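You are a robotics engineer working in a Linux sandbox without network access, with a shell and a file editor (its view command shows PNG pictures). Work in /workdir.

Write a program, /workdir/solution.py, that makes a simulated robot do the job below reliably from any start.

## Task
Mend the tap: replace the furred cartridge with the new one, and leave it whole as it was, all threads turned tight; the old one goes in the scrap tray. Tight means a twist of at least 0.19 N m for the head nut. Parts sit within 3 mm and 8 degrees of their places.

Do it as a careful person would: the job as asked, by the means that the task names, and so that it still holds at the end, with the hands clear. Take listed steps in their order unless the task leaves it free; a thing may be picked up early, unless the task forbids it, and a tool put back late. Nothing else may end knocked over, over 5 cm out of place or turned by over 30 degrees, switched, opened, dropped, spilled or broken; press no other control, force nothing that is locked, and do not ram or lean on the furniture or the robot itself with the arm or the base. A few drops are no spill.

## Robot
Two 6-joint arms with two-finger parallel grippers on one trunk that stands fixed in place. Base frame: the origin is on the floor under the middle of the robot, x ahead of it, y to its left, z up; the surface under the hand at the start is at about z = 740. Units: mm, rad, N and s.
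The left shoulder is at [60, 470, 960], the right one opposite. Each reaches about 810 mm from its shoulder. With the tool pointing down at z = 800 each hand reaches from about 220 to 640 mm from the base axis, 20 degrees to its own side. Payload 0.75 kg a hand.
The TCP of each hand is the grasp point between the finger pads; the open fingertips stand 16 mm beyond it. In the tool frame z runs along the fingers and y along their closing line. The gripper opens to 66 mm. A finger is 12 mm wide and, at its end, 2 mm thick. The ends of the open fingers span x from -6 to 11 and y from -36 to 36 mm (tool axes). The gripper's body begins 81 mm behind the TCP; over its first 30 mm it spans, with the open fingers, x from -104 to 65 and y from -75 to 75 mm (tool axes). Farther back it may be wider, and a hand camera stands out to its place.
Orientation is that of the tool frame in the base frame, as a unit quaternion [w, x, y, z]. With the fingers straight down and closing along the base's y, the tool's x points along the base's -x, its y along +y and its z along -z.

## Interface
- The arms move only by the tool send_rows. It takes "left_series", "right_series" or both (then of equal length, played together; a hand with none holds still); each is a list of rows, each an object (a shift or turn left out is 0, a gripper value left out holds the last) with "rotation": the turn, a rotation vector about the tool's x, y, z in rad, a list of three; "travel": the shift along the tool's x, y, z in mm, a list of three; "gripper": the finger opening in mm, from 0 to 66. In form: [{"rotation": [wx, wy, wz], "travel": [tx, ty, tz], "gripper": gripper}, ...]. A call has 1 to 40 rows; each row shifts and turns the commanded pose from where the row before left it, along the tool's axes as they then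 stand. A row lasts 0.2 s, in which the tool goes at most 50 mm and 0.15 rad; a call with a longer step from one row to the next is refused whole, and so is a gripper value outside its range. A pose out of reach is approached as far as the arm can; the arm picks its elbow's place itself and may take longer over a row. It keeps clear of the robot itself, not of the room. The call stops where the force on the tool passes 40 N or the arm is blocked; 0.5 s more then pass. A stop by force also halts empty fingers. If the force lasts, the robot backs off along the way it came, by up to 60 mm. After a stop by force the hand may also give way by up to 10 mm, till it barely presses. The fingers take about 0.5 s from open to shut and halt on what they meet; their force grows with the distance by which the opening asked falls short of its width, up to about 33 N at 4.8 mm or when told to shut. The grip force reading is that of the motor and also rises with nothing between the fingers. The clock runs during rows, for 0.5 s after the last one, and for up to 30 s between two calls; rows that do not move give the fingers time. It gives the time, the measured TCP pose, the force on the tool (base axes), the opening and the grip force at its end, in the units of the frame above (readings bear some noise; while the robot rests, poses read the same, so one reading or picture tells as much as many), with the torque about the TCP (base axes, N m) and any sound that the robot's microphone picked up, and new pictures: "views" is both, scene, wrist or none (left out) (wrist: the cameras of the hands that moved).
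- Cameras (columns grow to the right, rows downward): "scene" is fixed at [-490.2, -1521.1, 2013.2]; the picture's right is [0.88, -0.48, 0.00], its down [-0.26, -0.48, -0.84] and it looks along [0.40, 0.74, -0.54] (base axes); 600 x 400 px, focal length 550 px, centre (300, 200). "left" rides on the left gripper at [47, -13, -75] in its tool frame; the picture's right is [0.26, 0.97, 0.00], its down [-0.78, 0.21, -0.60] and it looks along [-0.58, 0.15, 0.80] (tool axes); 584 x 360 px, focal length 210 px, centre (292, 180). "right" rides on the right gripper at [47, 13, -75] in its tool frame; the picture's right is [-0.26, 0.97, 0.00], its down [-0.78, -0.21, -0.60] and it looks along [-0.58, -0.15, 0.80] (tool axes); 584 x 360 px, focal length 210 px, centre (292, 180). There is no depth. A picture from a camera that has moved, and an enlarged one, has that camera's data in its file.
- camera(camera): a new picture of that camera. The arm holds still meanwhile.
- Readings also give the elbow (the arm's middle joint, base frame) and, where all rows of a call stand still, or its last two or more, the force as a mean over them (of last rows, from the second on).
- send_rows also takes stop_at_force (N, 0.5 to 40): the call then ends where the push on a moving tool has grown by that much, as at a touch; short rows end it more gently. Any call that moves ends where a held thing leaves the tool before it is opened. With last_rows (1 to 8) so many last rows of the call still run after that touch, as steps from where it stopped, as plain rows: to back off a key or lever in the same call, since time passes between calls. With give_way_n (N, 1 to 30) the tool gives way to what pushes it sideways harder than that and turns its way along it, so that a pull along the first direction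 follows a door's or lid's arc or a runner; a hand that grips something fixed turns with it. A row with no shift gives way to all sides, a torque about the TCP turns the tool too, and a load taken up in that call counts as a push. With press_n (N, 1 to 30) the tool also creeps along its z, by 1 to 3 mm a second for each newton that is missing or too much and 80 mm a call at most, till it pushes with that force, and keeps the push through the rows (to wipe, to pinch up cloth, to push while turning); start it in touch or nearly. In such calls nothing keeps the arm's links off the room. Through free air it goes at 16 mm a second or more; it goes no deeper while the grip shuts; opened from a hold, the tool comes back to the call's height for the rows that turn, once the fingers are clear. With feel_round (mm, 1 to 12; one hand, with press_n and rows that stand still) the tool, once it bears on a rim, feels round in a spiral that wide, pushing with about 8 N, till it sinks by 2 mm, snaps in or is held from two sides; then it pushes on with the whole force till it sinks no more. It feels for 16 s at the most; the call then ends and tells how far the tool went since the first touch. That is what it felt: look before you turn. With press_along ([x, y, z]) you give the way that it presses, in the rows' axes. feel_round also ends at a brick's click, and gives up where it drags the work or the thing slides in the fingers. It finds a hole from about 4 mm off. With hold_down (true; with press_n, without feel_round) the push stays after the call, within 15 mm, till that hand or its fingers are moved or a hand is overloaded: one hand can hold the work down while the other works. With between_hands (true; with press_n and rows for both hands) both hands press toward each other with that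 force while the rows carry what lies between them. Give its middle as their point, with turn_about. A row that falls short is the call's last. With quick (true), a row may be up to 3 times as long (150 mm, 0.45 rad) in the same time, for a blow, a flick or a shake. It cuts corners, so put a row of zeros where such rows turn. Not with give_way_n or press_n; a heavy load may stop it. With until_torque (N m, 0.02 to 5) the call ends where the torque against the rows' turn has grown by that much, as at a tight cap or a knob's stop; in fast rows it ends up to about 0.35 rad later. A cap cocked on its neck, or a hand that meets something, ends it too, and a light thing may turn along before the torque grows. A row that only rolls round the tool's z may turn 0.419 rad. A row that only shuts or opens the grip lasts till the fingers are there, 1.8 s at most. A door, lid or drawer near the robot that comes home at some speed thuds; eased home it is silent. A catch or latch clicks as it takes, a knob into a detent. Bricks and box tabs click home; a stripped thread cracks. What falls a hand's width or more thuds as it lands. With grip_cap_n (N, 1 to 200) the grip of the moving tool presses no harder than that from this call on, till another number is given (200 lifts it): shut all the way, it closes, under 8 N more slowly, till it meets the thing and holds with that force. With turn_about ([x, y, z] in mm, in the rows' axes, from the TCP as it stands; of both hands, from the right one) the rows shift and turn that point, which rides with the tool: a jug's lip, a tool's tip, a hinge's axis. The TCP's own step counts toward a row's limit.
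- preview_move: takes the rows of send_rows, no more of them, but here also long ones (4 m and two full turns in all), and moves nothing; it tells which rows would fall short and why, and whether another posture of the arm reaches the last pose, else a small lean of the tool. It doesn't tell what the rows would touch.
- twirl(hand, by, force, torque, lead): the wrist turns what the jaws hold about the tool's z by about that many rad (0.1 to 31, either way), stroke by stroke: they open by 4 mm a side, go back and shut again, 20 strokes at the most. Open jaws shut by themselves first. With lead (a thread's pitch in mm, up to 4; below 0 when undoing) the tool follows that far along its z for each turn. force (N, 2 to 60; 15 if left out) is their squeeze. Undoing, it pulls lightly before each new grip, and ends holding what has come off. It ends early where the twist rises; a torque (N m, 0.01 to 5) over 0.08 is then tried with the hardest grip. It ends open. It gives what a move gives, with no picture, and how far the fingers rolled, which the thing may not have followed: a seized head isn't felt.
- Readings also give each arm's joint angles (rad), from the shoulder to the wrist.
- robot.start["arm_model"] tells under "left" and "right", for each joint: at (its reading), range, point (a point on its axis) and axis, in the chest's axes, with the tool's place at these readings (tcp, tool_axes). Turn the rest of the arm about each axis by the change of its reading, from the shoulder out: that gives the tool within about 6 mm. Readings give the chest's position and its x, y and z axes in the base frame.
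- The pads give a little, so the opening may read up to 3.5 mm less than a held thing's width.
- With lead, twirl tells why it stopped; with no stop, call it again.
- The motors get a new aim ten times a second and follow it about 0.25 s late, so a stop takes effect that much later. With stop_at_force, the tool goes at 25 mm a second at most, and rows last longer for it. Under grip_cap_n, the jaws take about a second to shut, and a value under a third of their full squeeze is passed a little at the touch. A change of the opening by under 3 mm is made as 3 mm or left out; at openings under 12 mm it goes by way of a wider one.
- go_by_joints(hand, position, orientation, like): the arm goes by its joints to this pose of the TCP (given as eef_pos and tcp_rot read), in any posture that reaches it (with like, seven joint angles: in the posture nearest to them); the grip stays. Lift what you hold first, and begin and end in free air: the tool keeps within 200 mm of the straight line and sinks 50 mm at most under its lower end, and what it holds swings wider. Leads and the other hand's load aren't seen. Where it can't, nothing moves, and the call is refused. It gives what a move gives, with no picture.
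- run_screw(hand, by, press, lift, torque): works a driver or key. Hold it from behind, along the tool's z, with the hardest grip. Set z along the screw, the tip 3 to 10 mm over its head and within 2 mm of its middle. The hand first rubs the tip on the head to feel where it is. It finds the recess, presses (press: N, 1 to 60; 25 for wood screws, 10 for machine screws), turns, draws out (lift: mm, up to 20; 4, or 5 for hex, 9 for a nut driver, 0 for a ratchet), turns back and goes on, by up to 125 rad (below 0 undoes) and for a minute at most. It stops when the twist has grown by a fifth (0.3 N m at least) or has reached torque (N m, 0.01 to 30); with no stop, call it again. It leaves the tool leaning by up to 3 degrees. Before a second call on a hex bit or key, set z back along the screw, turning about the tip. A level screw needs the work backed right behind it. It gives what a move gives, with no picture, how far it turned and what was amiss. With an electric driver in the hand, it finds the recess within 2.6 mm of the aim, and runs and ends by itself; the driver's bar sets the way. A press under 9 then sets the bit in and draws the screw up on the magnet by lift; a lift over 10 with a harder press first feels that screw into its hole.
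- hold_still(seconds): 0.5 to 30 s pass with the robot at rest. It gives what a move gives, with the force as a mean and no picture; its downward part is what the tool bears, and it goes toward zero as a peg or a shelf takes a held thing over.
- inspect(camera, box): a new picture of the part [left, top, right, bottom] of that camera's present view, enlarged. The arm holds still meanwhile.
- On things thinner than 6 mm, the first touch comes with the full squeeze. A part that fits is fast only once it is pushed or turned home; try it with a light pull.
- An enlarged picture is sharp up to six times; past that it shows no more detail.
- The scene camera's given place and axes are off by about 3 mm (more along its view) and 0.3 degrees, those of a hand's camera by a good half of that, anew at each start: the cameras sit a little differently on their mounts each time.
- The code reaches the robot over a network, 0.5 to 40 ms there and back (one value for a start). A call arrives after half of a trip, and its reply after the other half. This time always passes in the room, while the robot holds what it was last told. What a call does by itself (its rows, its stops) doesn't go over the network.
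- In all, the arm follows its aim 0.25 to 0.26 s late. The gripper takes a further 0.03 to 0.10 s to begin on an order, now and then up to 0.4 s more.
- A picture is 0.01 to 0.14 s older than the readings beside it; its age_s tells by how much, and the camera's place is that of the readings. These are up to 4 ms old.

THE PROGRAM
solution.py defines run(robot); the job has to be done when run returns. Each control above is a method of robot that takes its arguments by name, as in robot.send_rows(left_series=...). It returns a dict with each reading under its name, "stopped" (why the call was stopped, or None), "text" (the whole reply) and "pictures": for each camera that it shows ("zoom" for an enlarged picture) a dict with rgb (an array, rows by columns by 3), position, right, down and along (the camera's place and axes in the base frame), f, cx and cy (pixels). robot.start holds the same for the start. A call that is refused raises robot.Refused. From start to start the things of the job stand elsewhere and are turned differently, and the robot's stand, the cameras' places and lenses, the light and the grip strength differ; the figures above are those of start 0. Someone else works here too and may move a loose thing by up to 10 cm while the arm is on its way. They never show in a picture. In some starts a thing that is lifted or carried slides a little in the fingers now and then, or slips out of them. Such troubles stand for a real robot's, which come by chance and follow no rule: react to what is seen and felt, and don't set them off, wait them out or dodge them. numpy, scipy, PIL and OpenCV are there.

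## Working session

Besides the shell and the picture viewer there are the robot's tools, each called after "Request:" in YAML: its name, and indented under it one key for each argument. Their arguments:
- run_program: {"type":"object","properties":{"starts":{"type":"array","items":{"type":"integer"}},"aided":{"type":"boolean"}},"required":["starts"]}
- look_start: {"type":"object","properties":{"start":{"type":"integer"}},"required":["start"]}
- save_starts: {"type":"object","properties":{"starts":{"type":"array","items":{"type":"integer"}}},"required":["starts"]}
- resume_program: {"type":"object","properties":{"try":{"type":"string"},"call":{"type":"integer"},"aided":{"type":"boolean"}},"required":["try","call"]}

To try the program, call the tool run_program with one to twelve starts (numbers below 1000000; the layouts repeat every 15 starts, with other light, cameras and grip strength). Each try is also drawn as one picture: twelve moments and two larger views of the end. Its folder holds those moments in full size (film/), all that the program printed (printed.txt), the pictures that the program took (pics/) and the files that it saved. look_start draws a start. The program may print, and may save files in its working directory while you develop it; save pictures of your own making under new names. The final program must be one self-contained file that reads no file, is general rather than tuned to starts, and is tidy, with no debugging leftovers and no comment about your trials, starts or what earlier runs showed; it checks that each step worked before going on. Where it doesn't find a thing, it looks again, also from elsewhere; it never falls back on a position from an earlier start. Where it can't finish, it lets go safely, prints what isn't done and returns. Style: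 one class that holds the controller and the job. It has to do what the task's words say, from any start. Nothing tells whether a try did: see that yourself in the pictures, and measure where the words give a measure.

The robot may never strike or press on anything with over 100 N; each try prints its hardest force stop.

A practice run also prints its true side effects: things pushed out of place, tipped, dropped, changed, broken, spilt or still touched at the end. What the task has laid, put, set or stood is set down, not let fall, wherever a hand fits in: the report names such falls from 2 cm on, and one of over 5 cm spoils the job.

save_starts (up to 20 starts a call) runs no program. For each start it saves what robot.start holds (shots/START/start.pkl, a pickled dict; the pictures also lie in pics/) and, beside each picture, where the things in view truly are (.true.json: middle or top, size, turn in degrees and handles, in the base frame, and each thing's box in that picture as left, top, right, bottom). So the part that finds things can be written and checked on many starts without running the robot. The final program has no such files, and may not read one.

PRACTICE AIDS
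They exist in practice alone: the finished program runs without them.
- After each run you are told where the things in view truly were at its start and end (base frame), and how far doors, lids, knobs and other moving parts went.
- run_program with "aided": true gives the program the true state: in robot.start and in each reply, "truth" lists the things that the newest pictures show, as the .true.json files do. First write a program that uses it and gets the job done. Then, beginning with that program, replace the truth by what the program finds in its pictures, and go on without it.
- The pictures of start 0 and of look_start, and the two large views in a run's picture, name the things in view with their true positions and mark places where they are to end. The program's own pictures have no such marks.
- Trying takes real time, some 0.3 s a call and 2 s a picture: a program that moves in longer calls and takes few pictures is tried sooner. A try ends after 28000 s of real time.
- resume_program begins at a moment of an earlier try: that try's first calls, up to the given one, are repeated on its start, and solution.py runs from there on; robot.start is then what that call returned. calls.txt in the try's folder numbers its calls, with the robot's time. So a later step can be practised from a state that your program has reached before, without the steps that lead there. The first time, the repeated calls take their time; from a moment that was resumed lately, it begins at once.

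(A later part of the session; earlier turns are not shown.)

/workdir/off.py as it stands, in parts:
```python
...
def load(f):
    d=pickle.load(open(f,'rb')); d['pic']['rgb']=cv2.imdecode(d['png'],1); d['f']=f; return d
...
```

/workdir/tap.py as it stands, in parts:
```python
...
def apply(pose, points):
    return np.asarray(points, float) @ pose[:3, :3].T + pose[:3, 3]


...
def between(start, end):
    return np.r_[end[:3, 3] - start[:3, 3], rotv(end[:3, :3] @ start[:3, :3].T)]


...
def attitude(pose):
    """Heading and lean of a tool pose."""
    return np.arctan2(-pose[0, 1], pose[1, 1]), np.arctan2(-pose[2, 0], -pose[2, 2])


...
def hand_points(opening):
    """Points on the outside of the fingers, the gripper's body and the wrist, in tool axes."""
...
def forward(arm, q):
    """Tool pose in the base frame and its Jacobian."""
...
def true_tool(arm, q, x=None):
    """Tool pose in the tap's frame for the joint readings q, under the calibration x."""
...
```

View /tmp/a.png

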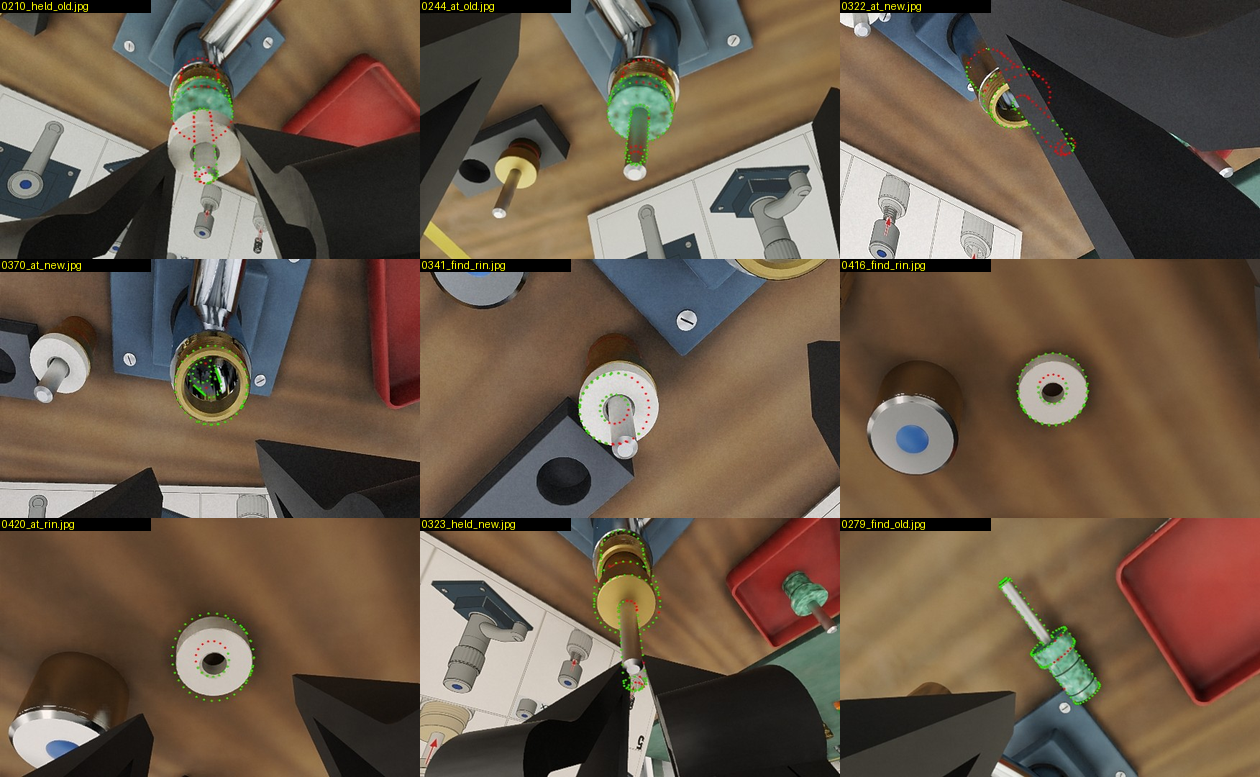

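```bash
cd /workdir && grep -a -v "guess \|^.*sight . at.*ok=True" runs/029_start2/log.txt | sed -n '/STAGED drop old/,/#430/p' | cut -c1-175; echo; grep -a "close\|let go\|STOP\|Trouble\|====" runs/029_start4/log.txt | sed -n '/#4[6-9][0-9] /,$p' | cut -c1-140 | awk 'NR<36 || NR>100'; python3 -c "
import pickle,numpy as np
m=pickle.load(open('shots/0/start.pkl','rb'))['arm_model']['right']; print(np.round(m['range'],2).tolist()); print(np.round(m['point']).tolist(), np.round(m['at'],2))"
```

```text
#266 !! STAGED drop old from [-13.  88. 152.]
#267 heard: thud
#269 Trouble: the old cartridge slipped out of the fingers in scrap>bring>travel>move>grip>send
#269 ==== recover  t=373
#273 ==== search old cartridge t=376
#278 at_old FAIL step=[ -8.1   2.2 -10.3] [-3.6 -7.7 -0. ] w=0.14 sh=0.00 su=4.2
#279 !! find_old ok step=[-7.3  0.8  0.1] [ 0.3  2.7 27.4] w=0.49 sh=0.39 su=3.0 at [-78.6  72.8  15.8] ax [-10.   0.   1.]
#279 FOUND old cartridge {'name': 'furred cartridge', 'centre': [312.0, 83.0, 756.0], 'size': [31.0, 31.0, 91.0], 'yaw': 92.0, 'tilt': 84, 'foot_top_z': [730.0, 783.0]}
#279 ==== scrap  t=379
#283 at_old ok step=[ 0.4  0.4 -1.1] [0.  0.7 0.1] w=0.59 sh=0.53 su=0.6 at [-78.2  73.3  14.8] ax [-10.   0.   1.]
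#297 t=406 close old cartridge l p=[-78.9  72.9  25. ] Fz=0.4 Tz=-0.11 gap=29.7 q=[1.25, 0.64, 1.89, -1.17, 0.68, 2.18]
#302 held_old ok step=[-0.7 -0.  -0.8] [-0.6  0.2 -0.2] w=0.54 sh=0.48 su=0.9 at [-151.6  -61.2   61.2] ax [ 2. 10. -0.]
#312 STOP stopped in row 1 (left hand): the force on the tool passed its limit at 48 N (the readings
#312 Trouble: the left arm was stopped (stopped in row 1 (left hand): the force on the tool passed its limit at 48 N (the readings are from after the stop); the commanded pose
#312 ==== recover  t=430
#321 lower 64(1,-4|11) 64(1,-4|14) 63(1,-4|16) 64(1,-5|23) -> 63.6
#321 t=448 let go old cartridge l p=[-148.5  -58.    73.1] Fz=23.1 Tz=0.02 gap=29.4 q=[1.06, 0.62, 1.79, 1.54, 0.45, -2.03]
#328 !! at_old ok step=[ -5.6 -15.    0.8] [ 2.7 -0.4  1.3] w=0.55 sh=0.56 su=2.8 at [-154.3  -74.9   16.3] ax [ 1. 10.  0.]
#333 at_old ok step=[0.5 1.  0.3] [ 3.9 -0.5 -0.7] w=0.55 sh=0.55 su=0.9 at [-153.8  -73.9   16.7] ax [ 1. 10.  1.]
#335 ==== scrap  t=484
#338 at_old ok step=[-0.2  0.3 -0.3] [ 0.2 -0.1  0.1] w=0.52 sh=0.53 su=0.2 at [-153.9  -73.6   16.3] ax [ 1. 10.  1.]
#344 t=492 close old cartridge l p=[-152.6  -72.9   22.8] Fz=-0.5 Tz=-0.03 gap=29.7 q=[1.26, 1.06, 0.81, -0.03, 1.31, 2.68]
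#349 held_old ok step=[ 1.  -0.  -0.6] [-0.   0.4  0.5] w=0.55 sh=0.39 su=1.0 at [-151.3  -53.6   51.6] ax [-8. -6. -0.]
#356 lower 6(-1,2|1) 2(-1,2|2) 1(-1,1|2) 1(-1,-0|5) 1(-0,-1|8) -> 0.6
#356 t=518 let go old cartridge l p=[-152.5  -58.    21.8] Fz=7.7 Tz=-0.09 gap=29.7 q=[1.24, 0.93, 1.07, -0.01, 1.11, -1.25]
#366 !! at_old ok step=[1.3 3.2 1.1] [-4.7  8.5 -0.5] w=0.54 sh=0.59 su=2.3 at [-149.2  -53.1   16.6] ax [-8. -6.  2.]
#369 at_old ok step=[-0.2  0.1  0.2] [-0.6  0.4  0. ] w=0.49 sh=0.59 su=0.2 at [-149.4  -53.    16.8] ax [-8. -6.  2.]
#372 t=546 close old cartridge l p=[-147.1  -52.1   23.5] Fz=-0.1 Tz=0.02 gap=29.7 q=[1.25, 0.93, 1.08, -0.09, 1.13, 1.93]
#377 held_old ok step=[ 0.2 -0.1  0.8] [-0.4 -4.1 -0.8] w=0.47 sh=0.43 su=1.7 at [-151.9  -56.    52.3] ax [-10.  -0.  -1.]
#388 lower 5(1,-1|3) 5(1,-1|3) 5(1,-1|4) 5(1,-1|3) 5(1,-1|4) 5(1,-1|3) -> 5.0
#388 t=568 let go old cartridge l p=[-147.2  -55.5   28.3] Fz=2.7 Tz=-0.06 gap=29.7 q=[1.29, 0.88, 1.18, -0.21, 1.0, 1.42]
#394 !! at_old ok step=[ 2.1 13.8  1.3] [-0.1  4.7 -1.9] w=0.55 sh=0.52 su=2.6 at [-146.8  -41.9   16.8] ax [-10.  -0.   1.]
#397 at_old ok step=[ 0.6  0.1 -0.3] [-0.2  5.3 -0.2] w=0.46 sh=0.59 su=1.2 at [-146.2  -41.8   16.5] ax [-10.  -0.   2.]
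#400 at_old ok step=[ 0.2  0.5 -0.9] [-0.1 -0.3 -0.1] w=0.44 sh=0.58 su=0.5 at [-146.   -41.3   15.6] ax [-10.   0.   2.]
#426 Trouble: the left hand does not get to its place in scrap>fetch>take>move>settle
#426 ==== recover  t=599
#431 ==== scrap  t=606
#434 at_old ok step=[ 0.4 -0.3 -1.8] [-0.  -2.7 -0.4] w=0.54 sh=0.59 su=1.1 at [-145.6  -41.6   13.8] ax [-10.   0.   1.]
#460 Trouble: the left hand does not get to its place in scrap>fetch>take>move>settle
#460 ==== recover  t=631
#465 ==== scrap  t=639
#470 at_old ok step=[ 0.2  0.5 -0.9] [ 0.1 -0.2  0. ] w=0.54 sh=0.58 su=0.5 at [-145.4  -41.1   12.9] ax [-10.   0.   1.]
#496 Trouble: the left hand does not get to its place in scrap>fetch>take>move>settle
#496 ==== recover  t=668
#501 ==== scrap  t=676
#506 at_old ok step=[-0.1 -0.1 -0.1] [-0.2  0.  -0. ] w=0.51 sh=0.58 su=0.1 at [-145.5  -41.2   12.8] ax [-10.   0.   1.]
#532 Trouble: the left hand does not get to its place in scrap>fetch>take>move>settle
#532 ==== recover  t=705
#537 ==== withdraw left t=712
#539 ==== withdraw right t=718

#463 t=602 close nut r p=[-29.8 -99.9  28.5] Fz=0.0 Tz=-0.03 gap=42.7 q=[0.81, 0.53, 1.91, 0.01, 0.44, 0.03]
#464 STOP stopped in row 16 (right hand): the held thing left the tool; the commanded pose is now th
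#464 Trouble: the nut slipped out of the fingers in put_on>fetch>take>rise>move>follow>send
#464 ==== recover  t=606
#469 ==== search nut t=614
#476 ==== put_on nut t=619
#485 t=636 close nut r p=[  -5.7 -117.4   26.2] Fz=-1.3 Tz=0.05 gap=43.3 q=[0.75, 0.65, 1.64, -0.03, 0.87, 0.8]
#525 t=674 let go nut r p=[  0.8   1.8 145.7] Fz=9.2 Tz=0.03 gap=42.6 q=[0.89, 0.74, 1.02, 0.02, 1.37, -0.24]
#532 ==== tighten  t=680
#580 STOP stopped in row 14 (right hand): the torque grew by the amount asked; the commanded pose is
#588 ==== put_on spring t=764
#603 t=798 close spring r p=[-48.2 -96.5  22.9] Fz=0.5 Tz=0.05 gap=17.9 q=[0.85, 0.53, 1.94, -0.05, 0.42, 0.15]
#617 t=818 let go spring r p=[ -68.5 -209.1   21.2] Fz=8.1 Tz=0.0 gap=17.9 q=[0.56, 0.41, 2.19, 0.45, 0.52, -1.48]
#635 t=849 close spring r p=[ -66.9 -212.8   21.3] Fz=-0.2 Tz=0.0 gap=17.8 q=[0.63, 0.42, 2.12, 0.09, 0.62, -1.16]
#649 t=870 let go spring r p=[ -65.2 -211.1   20.9] Fz=14.7 Tz=-0.01 gap=17.8 q=[0.66, 0.44, 2.08, 0.01, 0.68, 0.02]
#664 t=883 close spring r p=[ -64.7 -208.    21.3] Fz=0.2 Tz=-0.01 gap=17.6 q=[0.66, 0.42, 2.12, 0.02, 0.58, 0.02]
#675 t=895 let go spring r p=[ -66.6 -209.8   20. ] Fz=15.5 Tz=-0.04 gap=17.6 q=[0.67, 0.44, 2.1, 0.01, 0.64, 0.02]
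#690 t=907 close spring r p=[ -68.1 -209.    21.1] Fz=-0.9 Tz=-0.04 gap=17.9 q=[0.67, 0.42, 2.13, 0.02, 0.59, 0.05]
#700 t=918 let go spring r p=[ -67.2 -213.6   20.6] Fz=12.0 Tz=-0.06 gap=17.8 q=[0.66, 0.46, 2.05, 0.01, 0.73, 0.02]
#713 t=930 close spring r p=[ -67.4 -216.5   20.3] Fz=1.1 Tz=0.02 gap=17.8 q=[0.65, 0.42, 2.13, 0.0, 0.6, 0.09]
#724 t=942 let go spring r p=[ -65.  -211.8   18.7] Fz=13.5 Tz=0.03 gap=17.8 q=[0.66, 0.49, 2.01, 0.01, 0.79, 0.02]
#737 t=953 close spring r p=[ -65.2 -214.3   19.9] Fz=-0.2 Tz=-0.03 gap=17.9 q=[0.65, 0.42, 2.13, 0.02, 0.59, 0.07]
#748 t=965 let go spring r p=[ -64.8 -212.1   19.1] Fz=16.7 Tz=-0.13 gap=17.4 q=[0.66, 0.45, 2.07, 0.01, 0.69, 0.02]
#754 Trouble: the spring cannot be taken upright in put_on>fetch
#754 ==== recover  t=970
#759 ==== put_on spring t=978
#778 t=995 close spring r p=[ -68.3 -209.6   20.8] Fz=-0.1 Tz=0.01 gap=17.8 q=[0.67, 0.42, 2.12, 0.02, 0.6, 0.06]
#787 t=1006 let go spring r p=[ -65.  -210.9   20.3] Fz=10.4 Tz=-0.02 gap=17.8 q=[0.66, 0.47, 2.03, 0.01, 0.75, 0.02]
#800 t=1016 close spring r p=[ -67.9 -210.2   21.3] Fz=0.2 Tz=-0.04 gap=17.8 q=[0.67, 0.42, 2.14, 0.02, 0.58, 0.02]
#809 t=1027 let go spring r p=[ -64.7 -211.4   20.2] Fz=8.1 Tz=-0.05 gap=17.8 q=[0.66, 0.48, 2.02, 0.0, 0.77, 0.02]
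#824 t=1040 close spring r p=[ -66.8 -210.2   20.7] Fz=-0.1 Tz=-0.06 gap=17.8 q=[0.67, 0.42, 2.12, 0.01, 0.6, 0.05]
#835 t=1052 let go spring r p=[ -65.6 -212.5   20.3] Fz=15.3 Tz=0.01 gap=17.8 q=[0.66, 0.47, 2.03, 0.01, 0.76, 0.02]
#847 t=1062 close spring r p=[ -67.6 -213.8   19.2] Fz=-0.2 Tz=-0.04 gap=17.9 q=[0.66, 0.42, 2.14, 0.01, 0.58, 0.08]
#857 t=1073 let go spring r p=[ -69.6 -214.1   19.1] Fz=8.4 Tz=0.06 gap=17.9 q=[0.66, 0.46, 2.06, 0.01, 0.73, 0.02]
#871 t=1085 close spring r p=[ -68.3 -215.4   20.4] Fz=-0.5 Tz=0.0 gap=17.8 q=[0.66, 0.41, 2.14, 0.01, 0.59, -0.01]
[[-3.05, 3.05], [-1.82, 1.22], [0.0, 0.0], [0.03, 3.11], [-3.05, 3.05], [-1.83, 2.2], [-3.05, 3.05]]
[[60.0, -470.0, -48.0], [60.0, -470.0, 0.0], [60.0, -470.0, 0.0], [101.0, -423.0, 299.0], [228.0, -276.0, 350.0], [291.0, -203.0, 376.0], [289.0, -205.0, 271.0]] [0.86 0.01 0.   1.3  0.   1.85 0.85]
```

View /workdir/runs/029_start2/film.png

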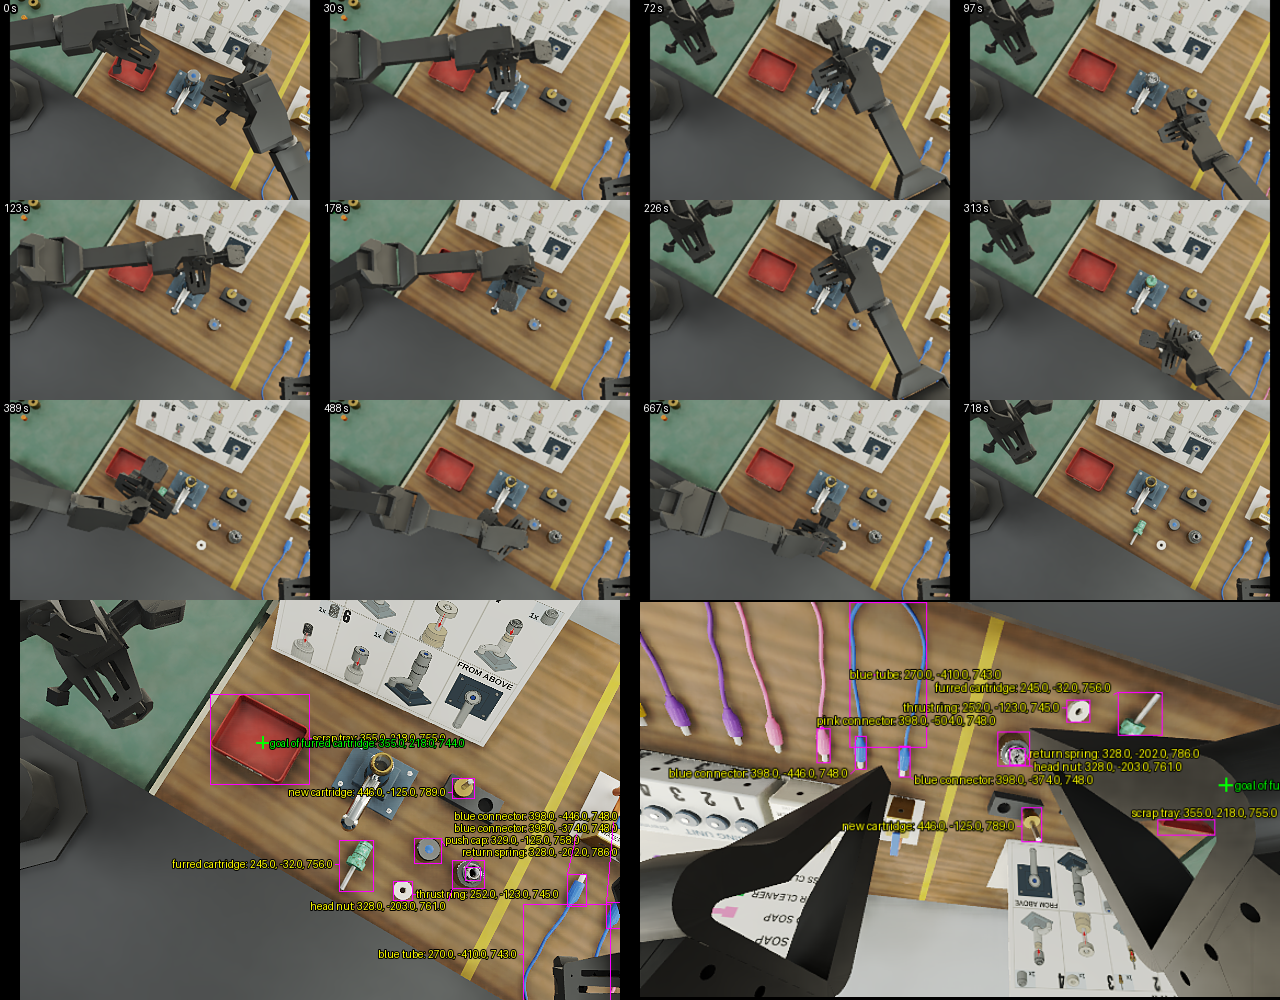

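```bash
cd /workdir && python3 - <<'E'
import pickle,numpy as np,tap
from tap import *
np.set_printoptions(precision=1,suppress=True)
D=pickle.load(open('runs/029_start2/trace.pkl','rb')); T={t['n']:t for t in D['trace']}
for n in (311,312,386,388,425):
    r=T[n]['r']; print(n,[l[:260] for l in r['text'].split('\n') if not l.startswith(('left_','right_','time','chest','truth'))][:4],r['left_eef_pos'],r['left_wrist_force'])
    a=D['left']; P=forward(a,T[n]['ql'])[0]; C=forward(a,T[n]['cl'])[0]; H=apply(P,hand_points(30)); print('   att',np.array(attitude(P)),'cmd-pose',C[:3,3]-P[:3,3],'minx',H[H[:,0].argmin()],'elbow',r['left_elbow'])
D=pickle.load(open('runs/029_start4/trace.pkl','rb')); T={t['n']:t for t in D['trace']}
for n in (1500,1501,1502,1510,1526):
    r=T[n]['r']; print(n,[l[:200] for l in r['text'].split('\n') if not l.startswith(('left_','right_','time','chest','truth'))][:4],r.get('right_eef_pos'),r.get('right_wrist_force'),T[n]['qr'])
E
grep -a -v "guess " runs/029_start4/log.txt | sed -n '/#144[0-9] /,/#153/p' | cut -c1-170 | head -30
```

```text
311 ["left joints allow a turn about the tool's z of: [0.873, -3.84]"] [244.8, -54.9, 794.4] [3.0, -29.1, 26.2]
   att [-1.7  0.9] cmd-pose [ 14.3  50.1 -59.9] minx [162.6 -47.2 921.5] elbow [171.9, 263.1, 1156.1]
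312 ["left joints allow a turn about the tool's z of: [0.698, -3.84]", 'stops so far: 1, the hardest at 48 N', 'stopped in row 1 (left hand): the force on the tool passed its limit at 48 N (the readings are from after the stop); the commanded pose is now the measured one'] [245.4, -56.4, 795.0] [-0.2, -1.0, -0.1]
   att [-1.7  0.9] cmd-pose [ 15.4  53.  -61.1] minx [162.1 -50.9 921.6] elbow [168.9, 262.9, 1157.0]
386 ["left hand out of reach, approached as far as the arm can: row 1 (row 1: the arm would meet the robot's body; short by 6.0 mm and 0.0 rad)", "left joints allow a turn about the tool's z of: [0.0, -0.524]", 'stops so far: 1, the hardest at 48 N'] [245.0, -50.4, 770.1] [-0.8, 4.3, 3.1]
   att [0.  0.2] cmd-pose [ -2.5   3.3 -25.6] minx [158.3  26.9 863.2] elbow [133.0, 212.1, 1106.0]
388 ["left hand out of reach, approached as far as the arm can: row 1 (row 1: the arm would meet the robot's body; short by 8.0 mm and 0.0 rad)", "left joints allow a turn about the tool's z of: [0.0, -0.524]", 'stops so far: 1, the hardest at 48 N'] [245.1, -50.3, 770.0] [0.2, 4.7, 2.7]
   att [0.  0.2] cmd-pose [ -3.2   4.4 -40.1] minx [158.4  27.  863.1] elbow [133.0, 212.1, 1106.0]
425 ["left joints allow a turn about the tool's z of: [4.363, -1.745]", 'stops so far: 1, the hardest at 48 N'] [249.1, -36.0, 772.1] [1.2, -4.2, 0.7]
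   att [0.  0.1] cmd-pose [ -3.9   4.1 -38.4] minx [173.   41.1 873.9] elbow [145.0, 219.0, 1113.0]
1500 ['1.97 times; it has an f, cx and cy of its own'] None None [ 0.9  0.7  0.8 -0.   1.6  0. ]
1501 ['3.05 times; it has an f, cx and cy of its own'] None None [ 0.9  0.7  0.8 -0.   1.6  0. ]
1502 ["right joints allow a turn about the tool's z of: [2.967, -2.967]", 'stops so far: 2, the hardest at 40 N'] [401.2, -49.5, 954.7] [-11.0, -13.0, -3.2] [0.9 0.8 0.8 0.  1.7 0. ]
1510 ["right joints allow a turn about the tool's z of: [2.967, -2.967]", 'stops so far: 2, the hardest at 40 N'] [401.2, -44.6, 956.5] [9.7, 13.8, 2.6] [0.9 0.8 0.8 0.  1.6 0. ]
1526 ["right joints allow a turn about the tool's z of: [2.967, -2.967]", 'stops so far: 2, the hardest at 40 N'] [400.9, -45.5, 955.4] [-2.5, -3.1, -1.6] [0.9 0.8 0.7 0.  1.7 0. ]
#1441 sight r at [ -48. -226.  249.] ok=True good=100 whole=0.95 shift=[-0.1  0.3 -0.1] rot=[0. 0. 0.]
#1443 find_spr FAIL step=[ 1.8  1.1 -0.2] [ 2.7  3.  -2.3] w=0.17 sh=0.10 su=0.5
#1444 find_spr FAIL step=[16.9 -2.   1.3] [15.3 -1.5 -5.4] w=0.24 sh=0.15 su=2.6
#1445 find_spr FAIL step=[  0.9 -33.9   1.2] [ 1.1  0.6 -3.1] w=0.12 sh=0.06 su=4.3
#1446 !! find_spr ok step=[-0.9 11.2 -0.7] [  2.8  -0.6 -13.9] w=0.61 sh=0.59 su=2.2 at [-103.6 -272.2    8. ] ax [ 2. 10.  0.]
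#1446 FOUND spring {'name': 'return spring', 'centre': [293.0, -315.0, 749.0], 'size': [19.0, 18.0, 22.0], 'yaw': 166.0, 'tilt': 90, 'foot_top_z': [737.0, 761.0]}
#1446 ==== put_on spring t=1824
#1450 at_spr ok step=[ 1.2  0.6 -3.3] [-0.6  0.4 -0.9] w=0.62 sh=0.52 su=1.7 at [-102.4 -271.7    4.7] ax [ 3. 10.  0.]
#1458 t=1854 close spring r p=[-100.5 -266.5   20.6] Fz=1.7 Tz=0.04 gap=17.9 q=[0.78, 0.6, 1.94, -0.3, 1.21, -0.28]
#1463 held_spr ok step=[-2.2 -0.1 -0.8] [-0.  -0.1  0. ] w=0.65 sh=0.64 su=0.8 at [ -69.3 -201.    53.7] ax [ 0. -1. 10.]
#1476 lower 7(11,1|1) 5(10,1|3) 2(7,1|4) 2(7,1|9) -> 2.2
#1476 t=1877 let go spring r p=[ -61.7 -230.    20.1] Fz=9.3 Tz=-0.02 gap=17.8 q=[0.13, 0.62, 2.27, 1.45, 0.99, -2.83]
#1484 !! at_spr ok step=[-0.8 -5.9  0.9] [-0.1 -0.5  0. ] w=0.65 sh=0.54 su=1.4 at [ -63.7 -219.6   14.9] ax [-0.  0. 10.]
#1487 at_spr ok step=[-0.2 -0.1  0.7] [ 0.6 -0.4  0. ] w=0.71 sh=0.41 su=0.9 at [ -63.9 -219.6   15.5] ax [-0. -0. 10.]
#1495 t=1900 close spring r p=[ -62.3 -216.9   30.4] Fz=-0.5 Tz=-0.05 gap=17.6 q=[0.63, 0.39, 2.13, 0.05, 0.62, -0.3]
#1500 sight r at [  3.  -1. 217.] ok=True good=121 whole=0.61 shift=[-0.  -0.   0.6] rot=[-0.  -0.   0.1]
#1501 held_spr ok step=[0.6 0.2 1.9] [ 0.6 -0.4 -0. ] w=0.70 sh=0.37 su=1.0 at [  1.   -4.2 201.1] ax [-0.  0. 10.]
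#1527 Trouble: the right hand does not get to its place in put_on>seat>move>settle
#1527 ==== recover  t=1932
#1544 lower 24(-1,2|3) 22(-1,2|2) 19(0,4|3) 17(0,4|3) 15(1,4|4) 15(1,4|13) -> 15.0
#1544 t=1951 let go spring r p=[ -65.8 -228.5   30.7] Fz=12.9 Tz=-0.05 gap=17.5 q=[0.61, 0.38, 2.16, 0.04, 0.62, -0.01]
#1550 at_spr ok step=[-1.2  2.3  0.9] [ 0.3 -0.7  0. ] w=0.62 sh=0.41 su=1.2 at [ -70.3 -228.2   14.9] ax [-0. -0. 10.]
#1550 ==== withdraw left t=1956
#1550 ==== withdraw right t=1956
```

```bash
cd /workdir && python3 - <<'E'
import pickle,numpy as np,tap
from tap import *
np.set_printoptions(precision=1,suppress=True,linewidth=200)
D=pickle.load(open('runs/029_start4/trace.pkl','rb')); T={t['n']:t for t in D['trace']}; a=D['right']
q0=T[1502]['qr']
for n in range(1502,1516):
    t=T[n]; a.x=t['xr']; print(n,true_tool(a,t['qr'])[0][:3,3],'q',(t['qr']-q0)*1e3,'cmd-q',(t['cr']-t['qr'])*1e3,'sag',t['sr']*1e3,t['r']['right_wrist_force'])
print([(n,T[n]['r']['stopped'][:60]) for n in T if T[n]['r'].get('stopped')])
E
grep -a -B3 "force on the tool" runs/029_start4/log.txt | cut -c1-180
```

```text
1502 [  2.   -2.1 214.9] q [0. 0. 0. 0. 0. 0.] cmd-q [  0.3  52.5 -78.8  -4.4  56.3  12. ] sag [  4.9  23.9 -29.8 -18.9  40.   23.1] [-11.0, -13.0, -3.2]
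1503 [  2.5  -0.5 214.2] q [ -0.1   8.9 -14.2   3.6   4.9   0.7] cmd-q [  3.1  50.8 -71.5   0.7  50.9  16.9] sag [  5.6  31.7 -37.8 -13.7  40.   20.3] [-10.6, -13.4, -2.9]
1504 [  2.3   0.8 213.6] q [  0.4  15.1 -23.2   7.1   8.5   1.6] cmd-q [  3.9  43.7 -57.2   2.8  38.4  17.7] sag [  5.6  34.8 -40.   -8.5  40.   20.3] [-11.4, -13.7, -4.3]
1505 [  2.5   1.3 214.9] q [  0.   16.2 -29.9   8.9  12.2   1.5] cmd-q [  5.1  37.1 -56.1   3.3  35.5  19.1] sag [  5.6  32.7 -40.   -4.8  40.   20.3] [-8.8, -11.0, -4.4]
1506 [  1.9   4.4 215.4] q [  3.   14.4 -27.9  12.5  -0.1   2.7] cmd-q [ 10.5  36.7 -61.5  -4.3  50.3  18.5] sag [  5.6  32.7 -40.   -2.8  40.   20.3] [8.3, 10.8, 2.7]
1507 [  1.4   2.6 215.8] q [  2.6   8.8 -19.2  10.2   0.9   1.2] cmd-q [ -2.9  21.2 -54.2  -1.3  46.7  20.9] sag [  5.1  32.7 -40.   -2.8  40.   20.3] [11.6, 14.7, 2.1]
1508 [  1.8   2.4 215.9] q [  1.6   8.6 -19.1  10.4   0.3   0.9] cmd-q [ -2.2  27.5 -57.   -2.2  42.6  20.9] sag [  4.1  33.4 -40.   -2.8  40.   20.3] [8.5, 11.5, 2.9]
1509 [  2.2   2.9 215.4] q [  1.5   8.  -16.4  10.6  -5.4   2.1] cmd-q [  1.   31.1 -59.1  -2.6  47.   19.4] sag [  4.   33.4 -40.   -2.8  40.   20.3] [9.3, 11.4, 2.9]
1510 [  2.    2.8 216.8] q [  1.2   4.2 -13.7  12.2  -6.5   2.7] cmd-q [  2.8  21.1 -55.1  -4.3  43.1  19.3] sag [  4.   33.4 -40.   -2.8  40.   20.3] [9.7, 13.8, 2.6]
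1511 [  1.3   1.3 215.4] q [ 1.4  1.8 -5.   9.5 -6.6  2. ] cmd-q [  3.2  29.8 -62.6  -5.6  41.7  20.5] sag [  4.   33.8 -40.   -2.8  40.   20.3] [-4.2, -4.7, -3.2]
1512 [  2.2   1.9 215.1] q [  1.6   1.9  -4.1   7.6 -12.5   2. ] cmd-q [  3.4  48.9 -63.3  -2.   46.7  20.4] sag [  4.   33.8 -40.   -2.2  40.   20.3] [1.2, -0.4, 1.4]
1513 [ -0.    0.7 213.2] q [  1.6   9.1 -11.   12.6   5.3   2.8] cmd-q [  3.7  53.9 -77.   -1.   50.5  19.5] sag [  4.   34.9 -40.   -2.2  40.   20.3] [-10.8, -14.1, -3.7]
1514 [  0.2   0.8 212. ] q [  1.6  12.  -12.4  11.8   5.4   2.2] cmd-q [  3.8  50.  -68.3  -9.6  41.9  20.6] sag [  4.   37.9 -40.   -3.6  40.   20.3] [-9.1, -11.5, -2.9]
1515 [  2.5   2.1 214.7] q [  1.5  11.9 -21.3   7.    1.3   2. ] cmd-q [  4.   43.8 -60.1  -5.9  45.   20.6] sag [  4.   37.4 -40.   -4.6  40.   20.3] [1.0, 0.2, 2.0]
[(371, 'stopped in row 1 (right hand): the force on the tool passed '), (380, 'stopped in row 4 (right hand): the force on the tool passed '), (464, 'stopped in row 16 (right hand): the held thing left the tool'), (580, 'stopped in row 14 (right hand): the torque grew by the amoun')]
#344 at_rin ok step=[-1.3  1.9 -1.2] [ 0.2 -2.6 -1.1] w=0.28 sh=0.49 su=0.9 at [  3.2 -88.   12. ] ax [-4. -0.  9.]
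#344       guess [  4.5 -89.9  13.2] gap=51.0  true [  7. -90.   4.] tilt 180
#361 lower 10(1,-1|5) 10(2,-1|10) 9(2,-1|10) 9(2,-0|16) -> 9.1
#371 STOP stopped in row 1 (right hand): the force on the tool passed its limit at 40 N (the reading
#371 Trouble: the right arm was stopped (stopped in row 1 (right hand): the force on the tool passed its limit at 40 N (the readings are from after the stop); the commanded pose is
--
#376 ==== put_on ring t=495
#379 !! at_rin ok step=[ 1.9  0.2 -1.4] [ 1.1 -4.7 -7.7] w=0.51 sh=0.69 su=1.7 at [  5.  -87.8  10.6] ax [-5.  0.  9.]
#379       guess [  3.2 -88.   12. ] gap=51.0  true [  7. -90.   4.] tilt 180
#380 STOP stopped in row 4 (right hand): the force on the tool passed its limit at 40 N (the reading
#380 Trouble: the right arm was stopped (stopped in row 4 (right hand): the force on the tool passed its limit at 40 N (the readings are from after the stop); the commanded pose is
```

```bash
cd /workdir && python3 - <<'E'
import pickle,numpy as np,glob,tap
from tap import *
np.set_printoptions(precision=0,suppress=True,linewidth=200)
for f in sorted(glob.glob('runs/02[5-9]*/trace.pkl')):
    D=pickle.load(open(f,'rb')); T=D['trace']
    o=[(t['n'],[l for l in t['r']['text'].split('\n') if 'out of reach' in l][0]) for t in T if 'out of reach' in t['r']['text']]
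    print(f[5:16],len(o),'max sag',np.abs([t['sr'] for t in T]).max(0)*1e3,'med',np.median([t['sr'] for t in T],0)*1e3)
    for n,l in o[:3]: print('    ',n,l[:4],l[60:200],T[n-1]['r'].get(l.split()[0]+'_eef_pos'),np.round(T[n-1]['q'+l[0]],2).tolist())
E
```

```text
025_start13 0 max sag [ 5. 19. 23. 11. 17. 31.] med [-1. -6. -2.  4. -2.  2.]
025_start9/ 0 max sag [ 6. 24. 20. 16. 14.  9.] med [ 1. -5.  2. -3. -2. -0.]
027_start0/ 0 max sag [ 3. 14. 17.  7. 32. 16.] med [ 0. -7.  1. -0. -1. -0.]
027_start1/ 0 max sag [ 3. 25. 40.  3. 29.  6.] med [ 0. -9.  3.  0. -7.  0.]
027_start2/ 0 max sag [ 3. 16. 13.  4. 12.  3.] med [ 1.  4. -5. -2. -0. -2.]
027_start4/ 0 max sag [ 3. 18. 19.  7. 12.  5.] med [  1. -11.   6.   4.  -5.   1.]
027_start7/ 0 max sag [10. 20. 22. 12. 17. 14.] med [ -4. -12.   8.   8.  -6.  -6.]
028_start0/ 0 max sag [ 5. 15. 18.  6. 16. 24.] med [ 1. -5.  3. -1. -6.  1.]
028_start7/ 0 max sag [ 6. 18. 18. 12. 16. 27.] med [-2. -7.  2.  9. -6. -4.]
029_start1/ 0 max sag [ 3. 30. 26. 11. 22. 13.] med [ 1. -9.  3. -1. -7. -0.]
029_start2/ 8 max sag [ 6. 19. 19. 11. 16.  8.] med [-4.  6. -4. -3.  5. -3.]
     383 left w 1 (row 1: the arm would meet the robot's body; short by 4.0 mm and 0.0 rad) [244.8, -50.5, 770.3] [1.29, 0.88, 1.18, -0.21, 1.01, 1.42]
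     384 left w 1 (row 1: the arm would meet the robot's body; short by 5.0 mm and 0.0 rad) [244.8, -50.4, 770.3] [1.29, 0.88, 1.18, -0.21, 1.01, 1.42]
     385 left w 1 (row 1: the arm would meet the robot's body; short by 5.0 mm and 0.0 rad) [244.9, -50.4, 770.2] [1.29, 0.88, 1.18, -0.21, 1.01, 1.42]
029_start4/ 0 max sag [30. 39. 40. 38. 40. 40.] med [ 11.  -2.  -0. -12.  17.  32.]
029_start9/ 0 max sag [ 7. 16. 17. 25. 12. 22.] med [ 2. -2. -1. -4.  0.  5.]
```

```bash
cd /workdir && python3 - <<'E'
import pickle,numpy as np,glob,tap
from tap import *
np.set_printoptions(precision=0,suppress=True,linewidth=200)
D=pickle.load(open('runs/029_start4/trace.pkl','rb')); T=D['trace']; a=D['right']
for k in range(300,len(T),70):
    W=T[k:k+70]; print(k,'sag',np.median([t['sr'] for t in W],0)*1e3,'lag',np.median([t['cr']-t['qr'] for t in W],0)*1e3,'cart',np.median([between(forward(a,t['qr'])[0],forward(a,t['cr'])[0])*[1,1,1,1e3,1e3,1e3] for t in W],0))
import collections,re
print(collections.Counter(re.sub(r'[-\d.]+','#',l)[:110] for t in T for l in t['r']['text'].split('\n') if not l.startswith(('left_','right_','time','chest','truth'))).most_common(20))
E
```

```text
300 sag [-2. -5. -1.  1. -7. -4.] lag [-0. -3. -1.  2. -8. -3.] cart [ 0.  2. -0.  6. -6.  4.]
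370 sag [ 0. -1. -5.  3.  4.  0.] lag [-0. 10. -5.  2.  4. -1.] cart [ 0. -0. -3. -2.  7.  1.]
440 sag [-1. -4. -4.  2.  0. -3.] lag [-1. -4. -1.  1. -2. -1.] cart [ 1.  0.  3.  8. -6.  1.]
510 sag [  1. -16.   0.   1.  -3.   3.] lag [  1. -13.   2.   1.  -4.   3.] cart [ 0.  1.  6. 11. -8. -2.]
580 sag [ 12.  -4.  -2. -12.  14.  32.] lag [ 12.   0.   4. -12.  13.  32.] cart [ -5.  -1.  -0. -17.  11. -10.]
650 sag [ 13.  -6.   5. -13.  15.  33.] lag [ 12.   2.   7. -12.  13.  33.] cart [ -5.  -1.  -1. -17.   8. -10.]
720 sag [ 14.  -2.   4. -10.  17.  33.] lag [ 15.   0.   7. -13.  15.  35.] cart [ -6.  -1.  -1. -20.  10. -11.]
790 sag [ 14.   0.  -1. -15.  20.  38.] lag [ 13.   7.  -2. -13.  20.  36.] cart [ -4.  -0.  -1. -21.   9. -12.]
860 sag [ 14.  -1.  -1. -16.  24.  38.] lag [ 13.  -0.   1. -17.  23.  40.] cart [ -5.  -1.  -0. -24.  11. -13.]
930 sag [ 14.  -2.  -0. -17.  23.  40.] lag [ 13.   6.   4. -19.  21.  41.] cart [ -5.  -2.  -2. -28.  10. -14.]
1000 sag [ 13.   1.  -1. -20.  24.  38.] lag [ 12.   7.   0. -20.  22.  41.] cart [ -4.  -2.   0. -25.   9. -12.]
1070 sag [ 10.  -0.  -2. -18.  25.  38.] lag [ 11.   6.   1. -20.  24.  40.] cart [ -4.  -2.  -1. -26.  11. -14.]
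1140 sag [ 12.   3.  -5. -22.  29.  39.] lag [ 13.   7.   4. -22.  25.  41.] cart [ -6.  -4.  -2. -32.  15. -13.]
1210 sag [ 13.  -0.  -0. -24.  28.  40.] lag [ 13.  -1.   2. -24.  27.  45.] cart [ -5.  -2.  -0. -31.  11. -14.]
1280 sag [ 14.  -1.  -1. -23.  31.  40.] lag [ 14.   3.   4. -22.  29.  45.] cart [ -6.  -4.   1. -33.  16. -13.]
1350 sag [ 19.   9. -22. -25.  36.  40.] lag [ 19.  19. -37. -18.  41.  46.] cart [ -2.   4.   2. -32.  15. -13.]
1420 sag [ 12.   7.  -8. -16.  33.  31.] lag [ 13.   5. -12. -18.  34.  43.] cart [ -3.  -1.   2. -35.  12. -12.]
1490 sag [  6.  27. -32.  -9.  40.  23.] lag [  4.  26. -54.  -6.  40.  21.] cart [ -1.   1.  -2. -25.  13. -16.]
[("right joints allow a turn about the tool's z of: [#, #]", 1269), ('stops so far: #, the hardest at # N', 1028), ('# times; it has an f, cx and cy of its own', 195), ("left joints allow a turn about the tool's z of: [#, #]", 68), ('taken', 20), ('heard: thud', 2), ('stopped in row # (right hand): the force on the tool passed its limit at # N (the readings are from after the ', 2), ('heard: pop', 1), ('stopped in row # (right hand): the held thing left the tool; the commanded pose is now the measured one', 1), ('stopped in row # (right hand): the torque grew by the amount asked; the commanded pose is now the measured one', 1)]
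```

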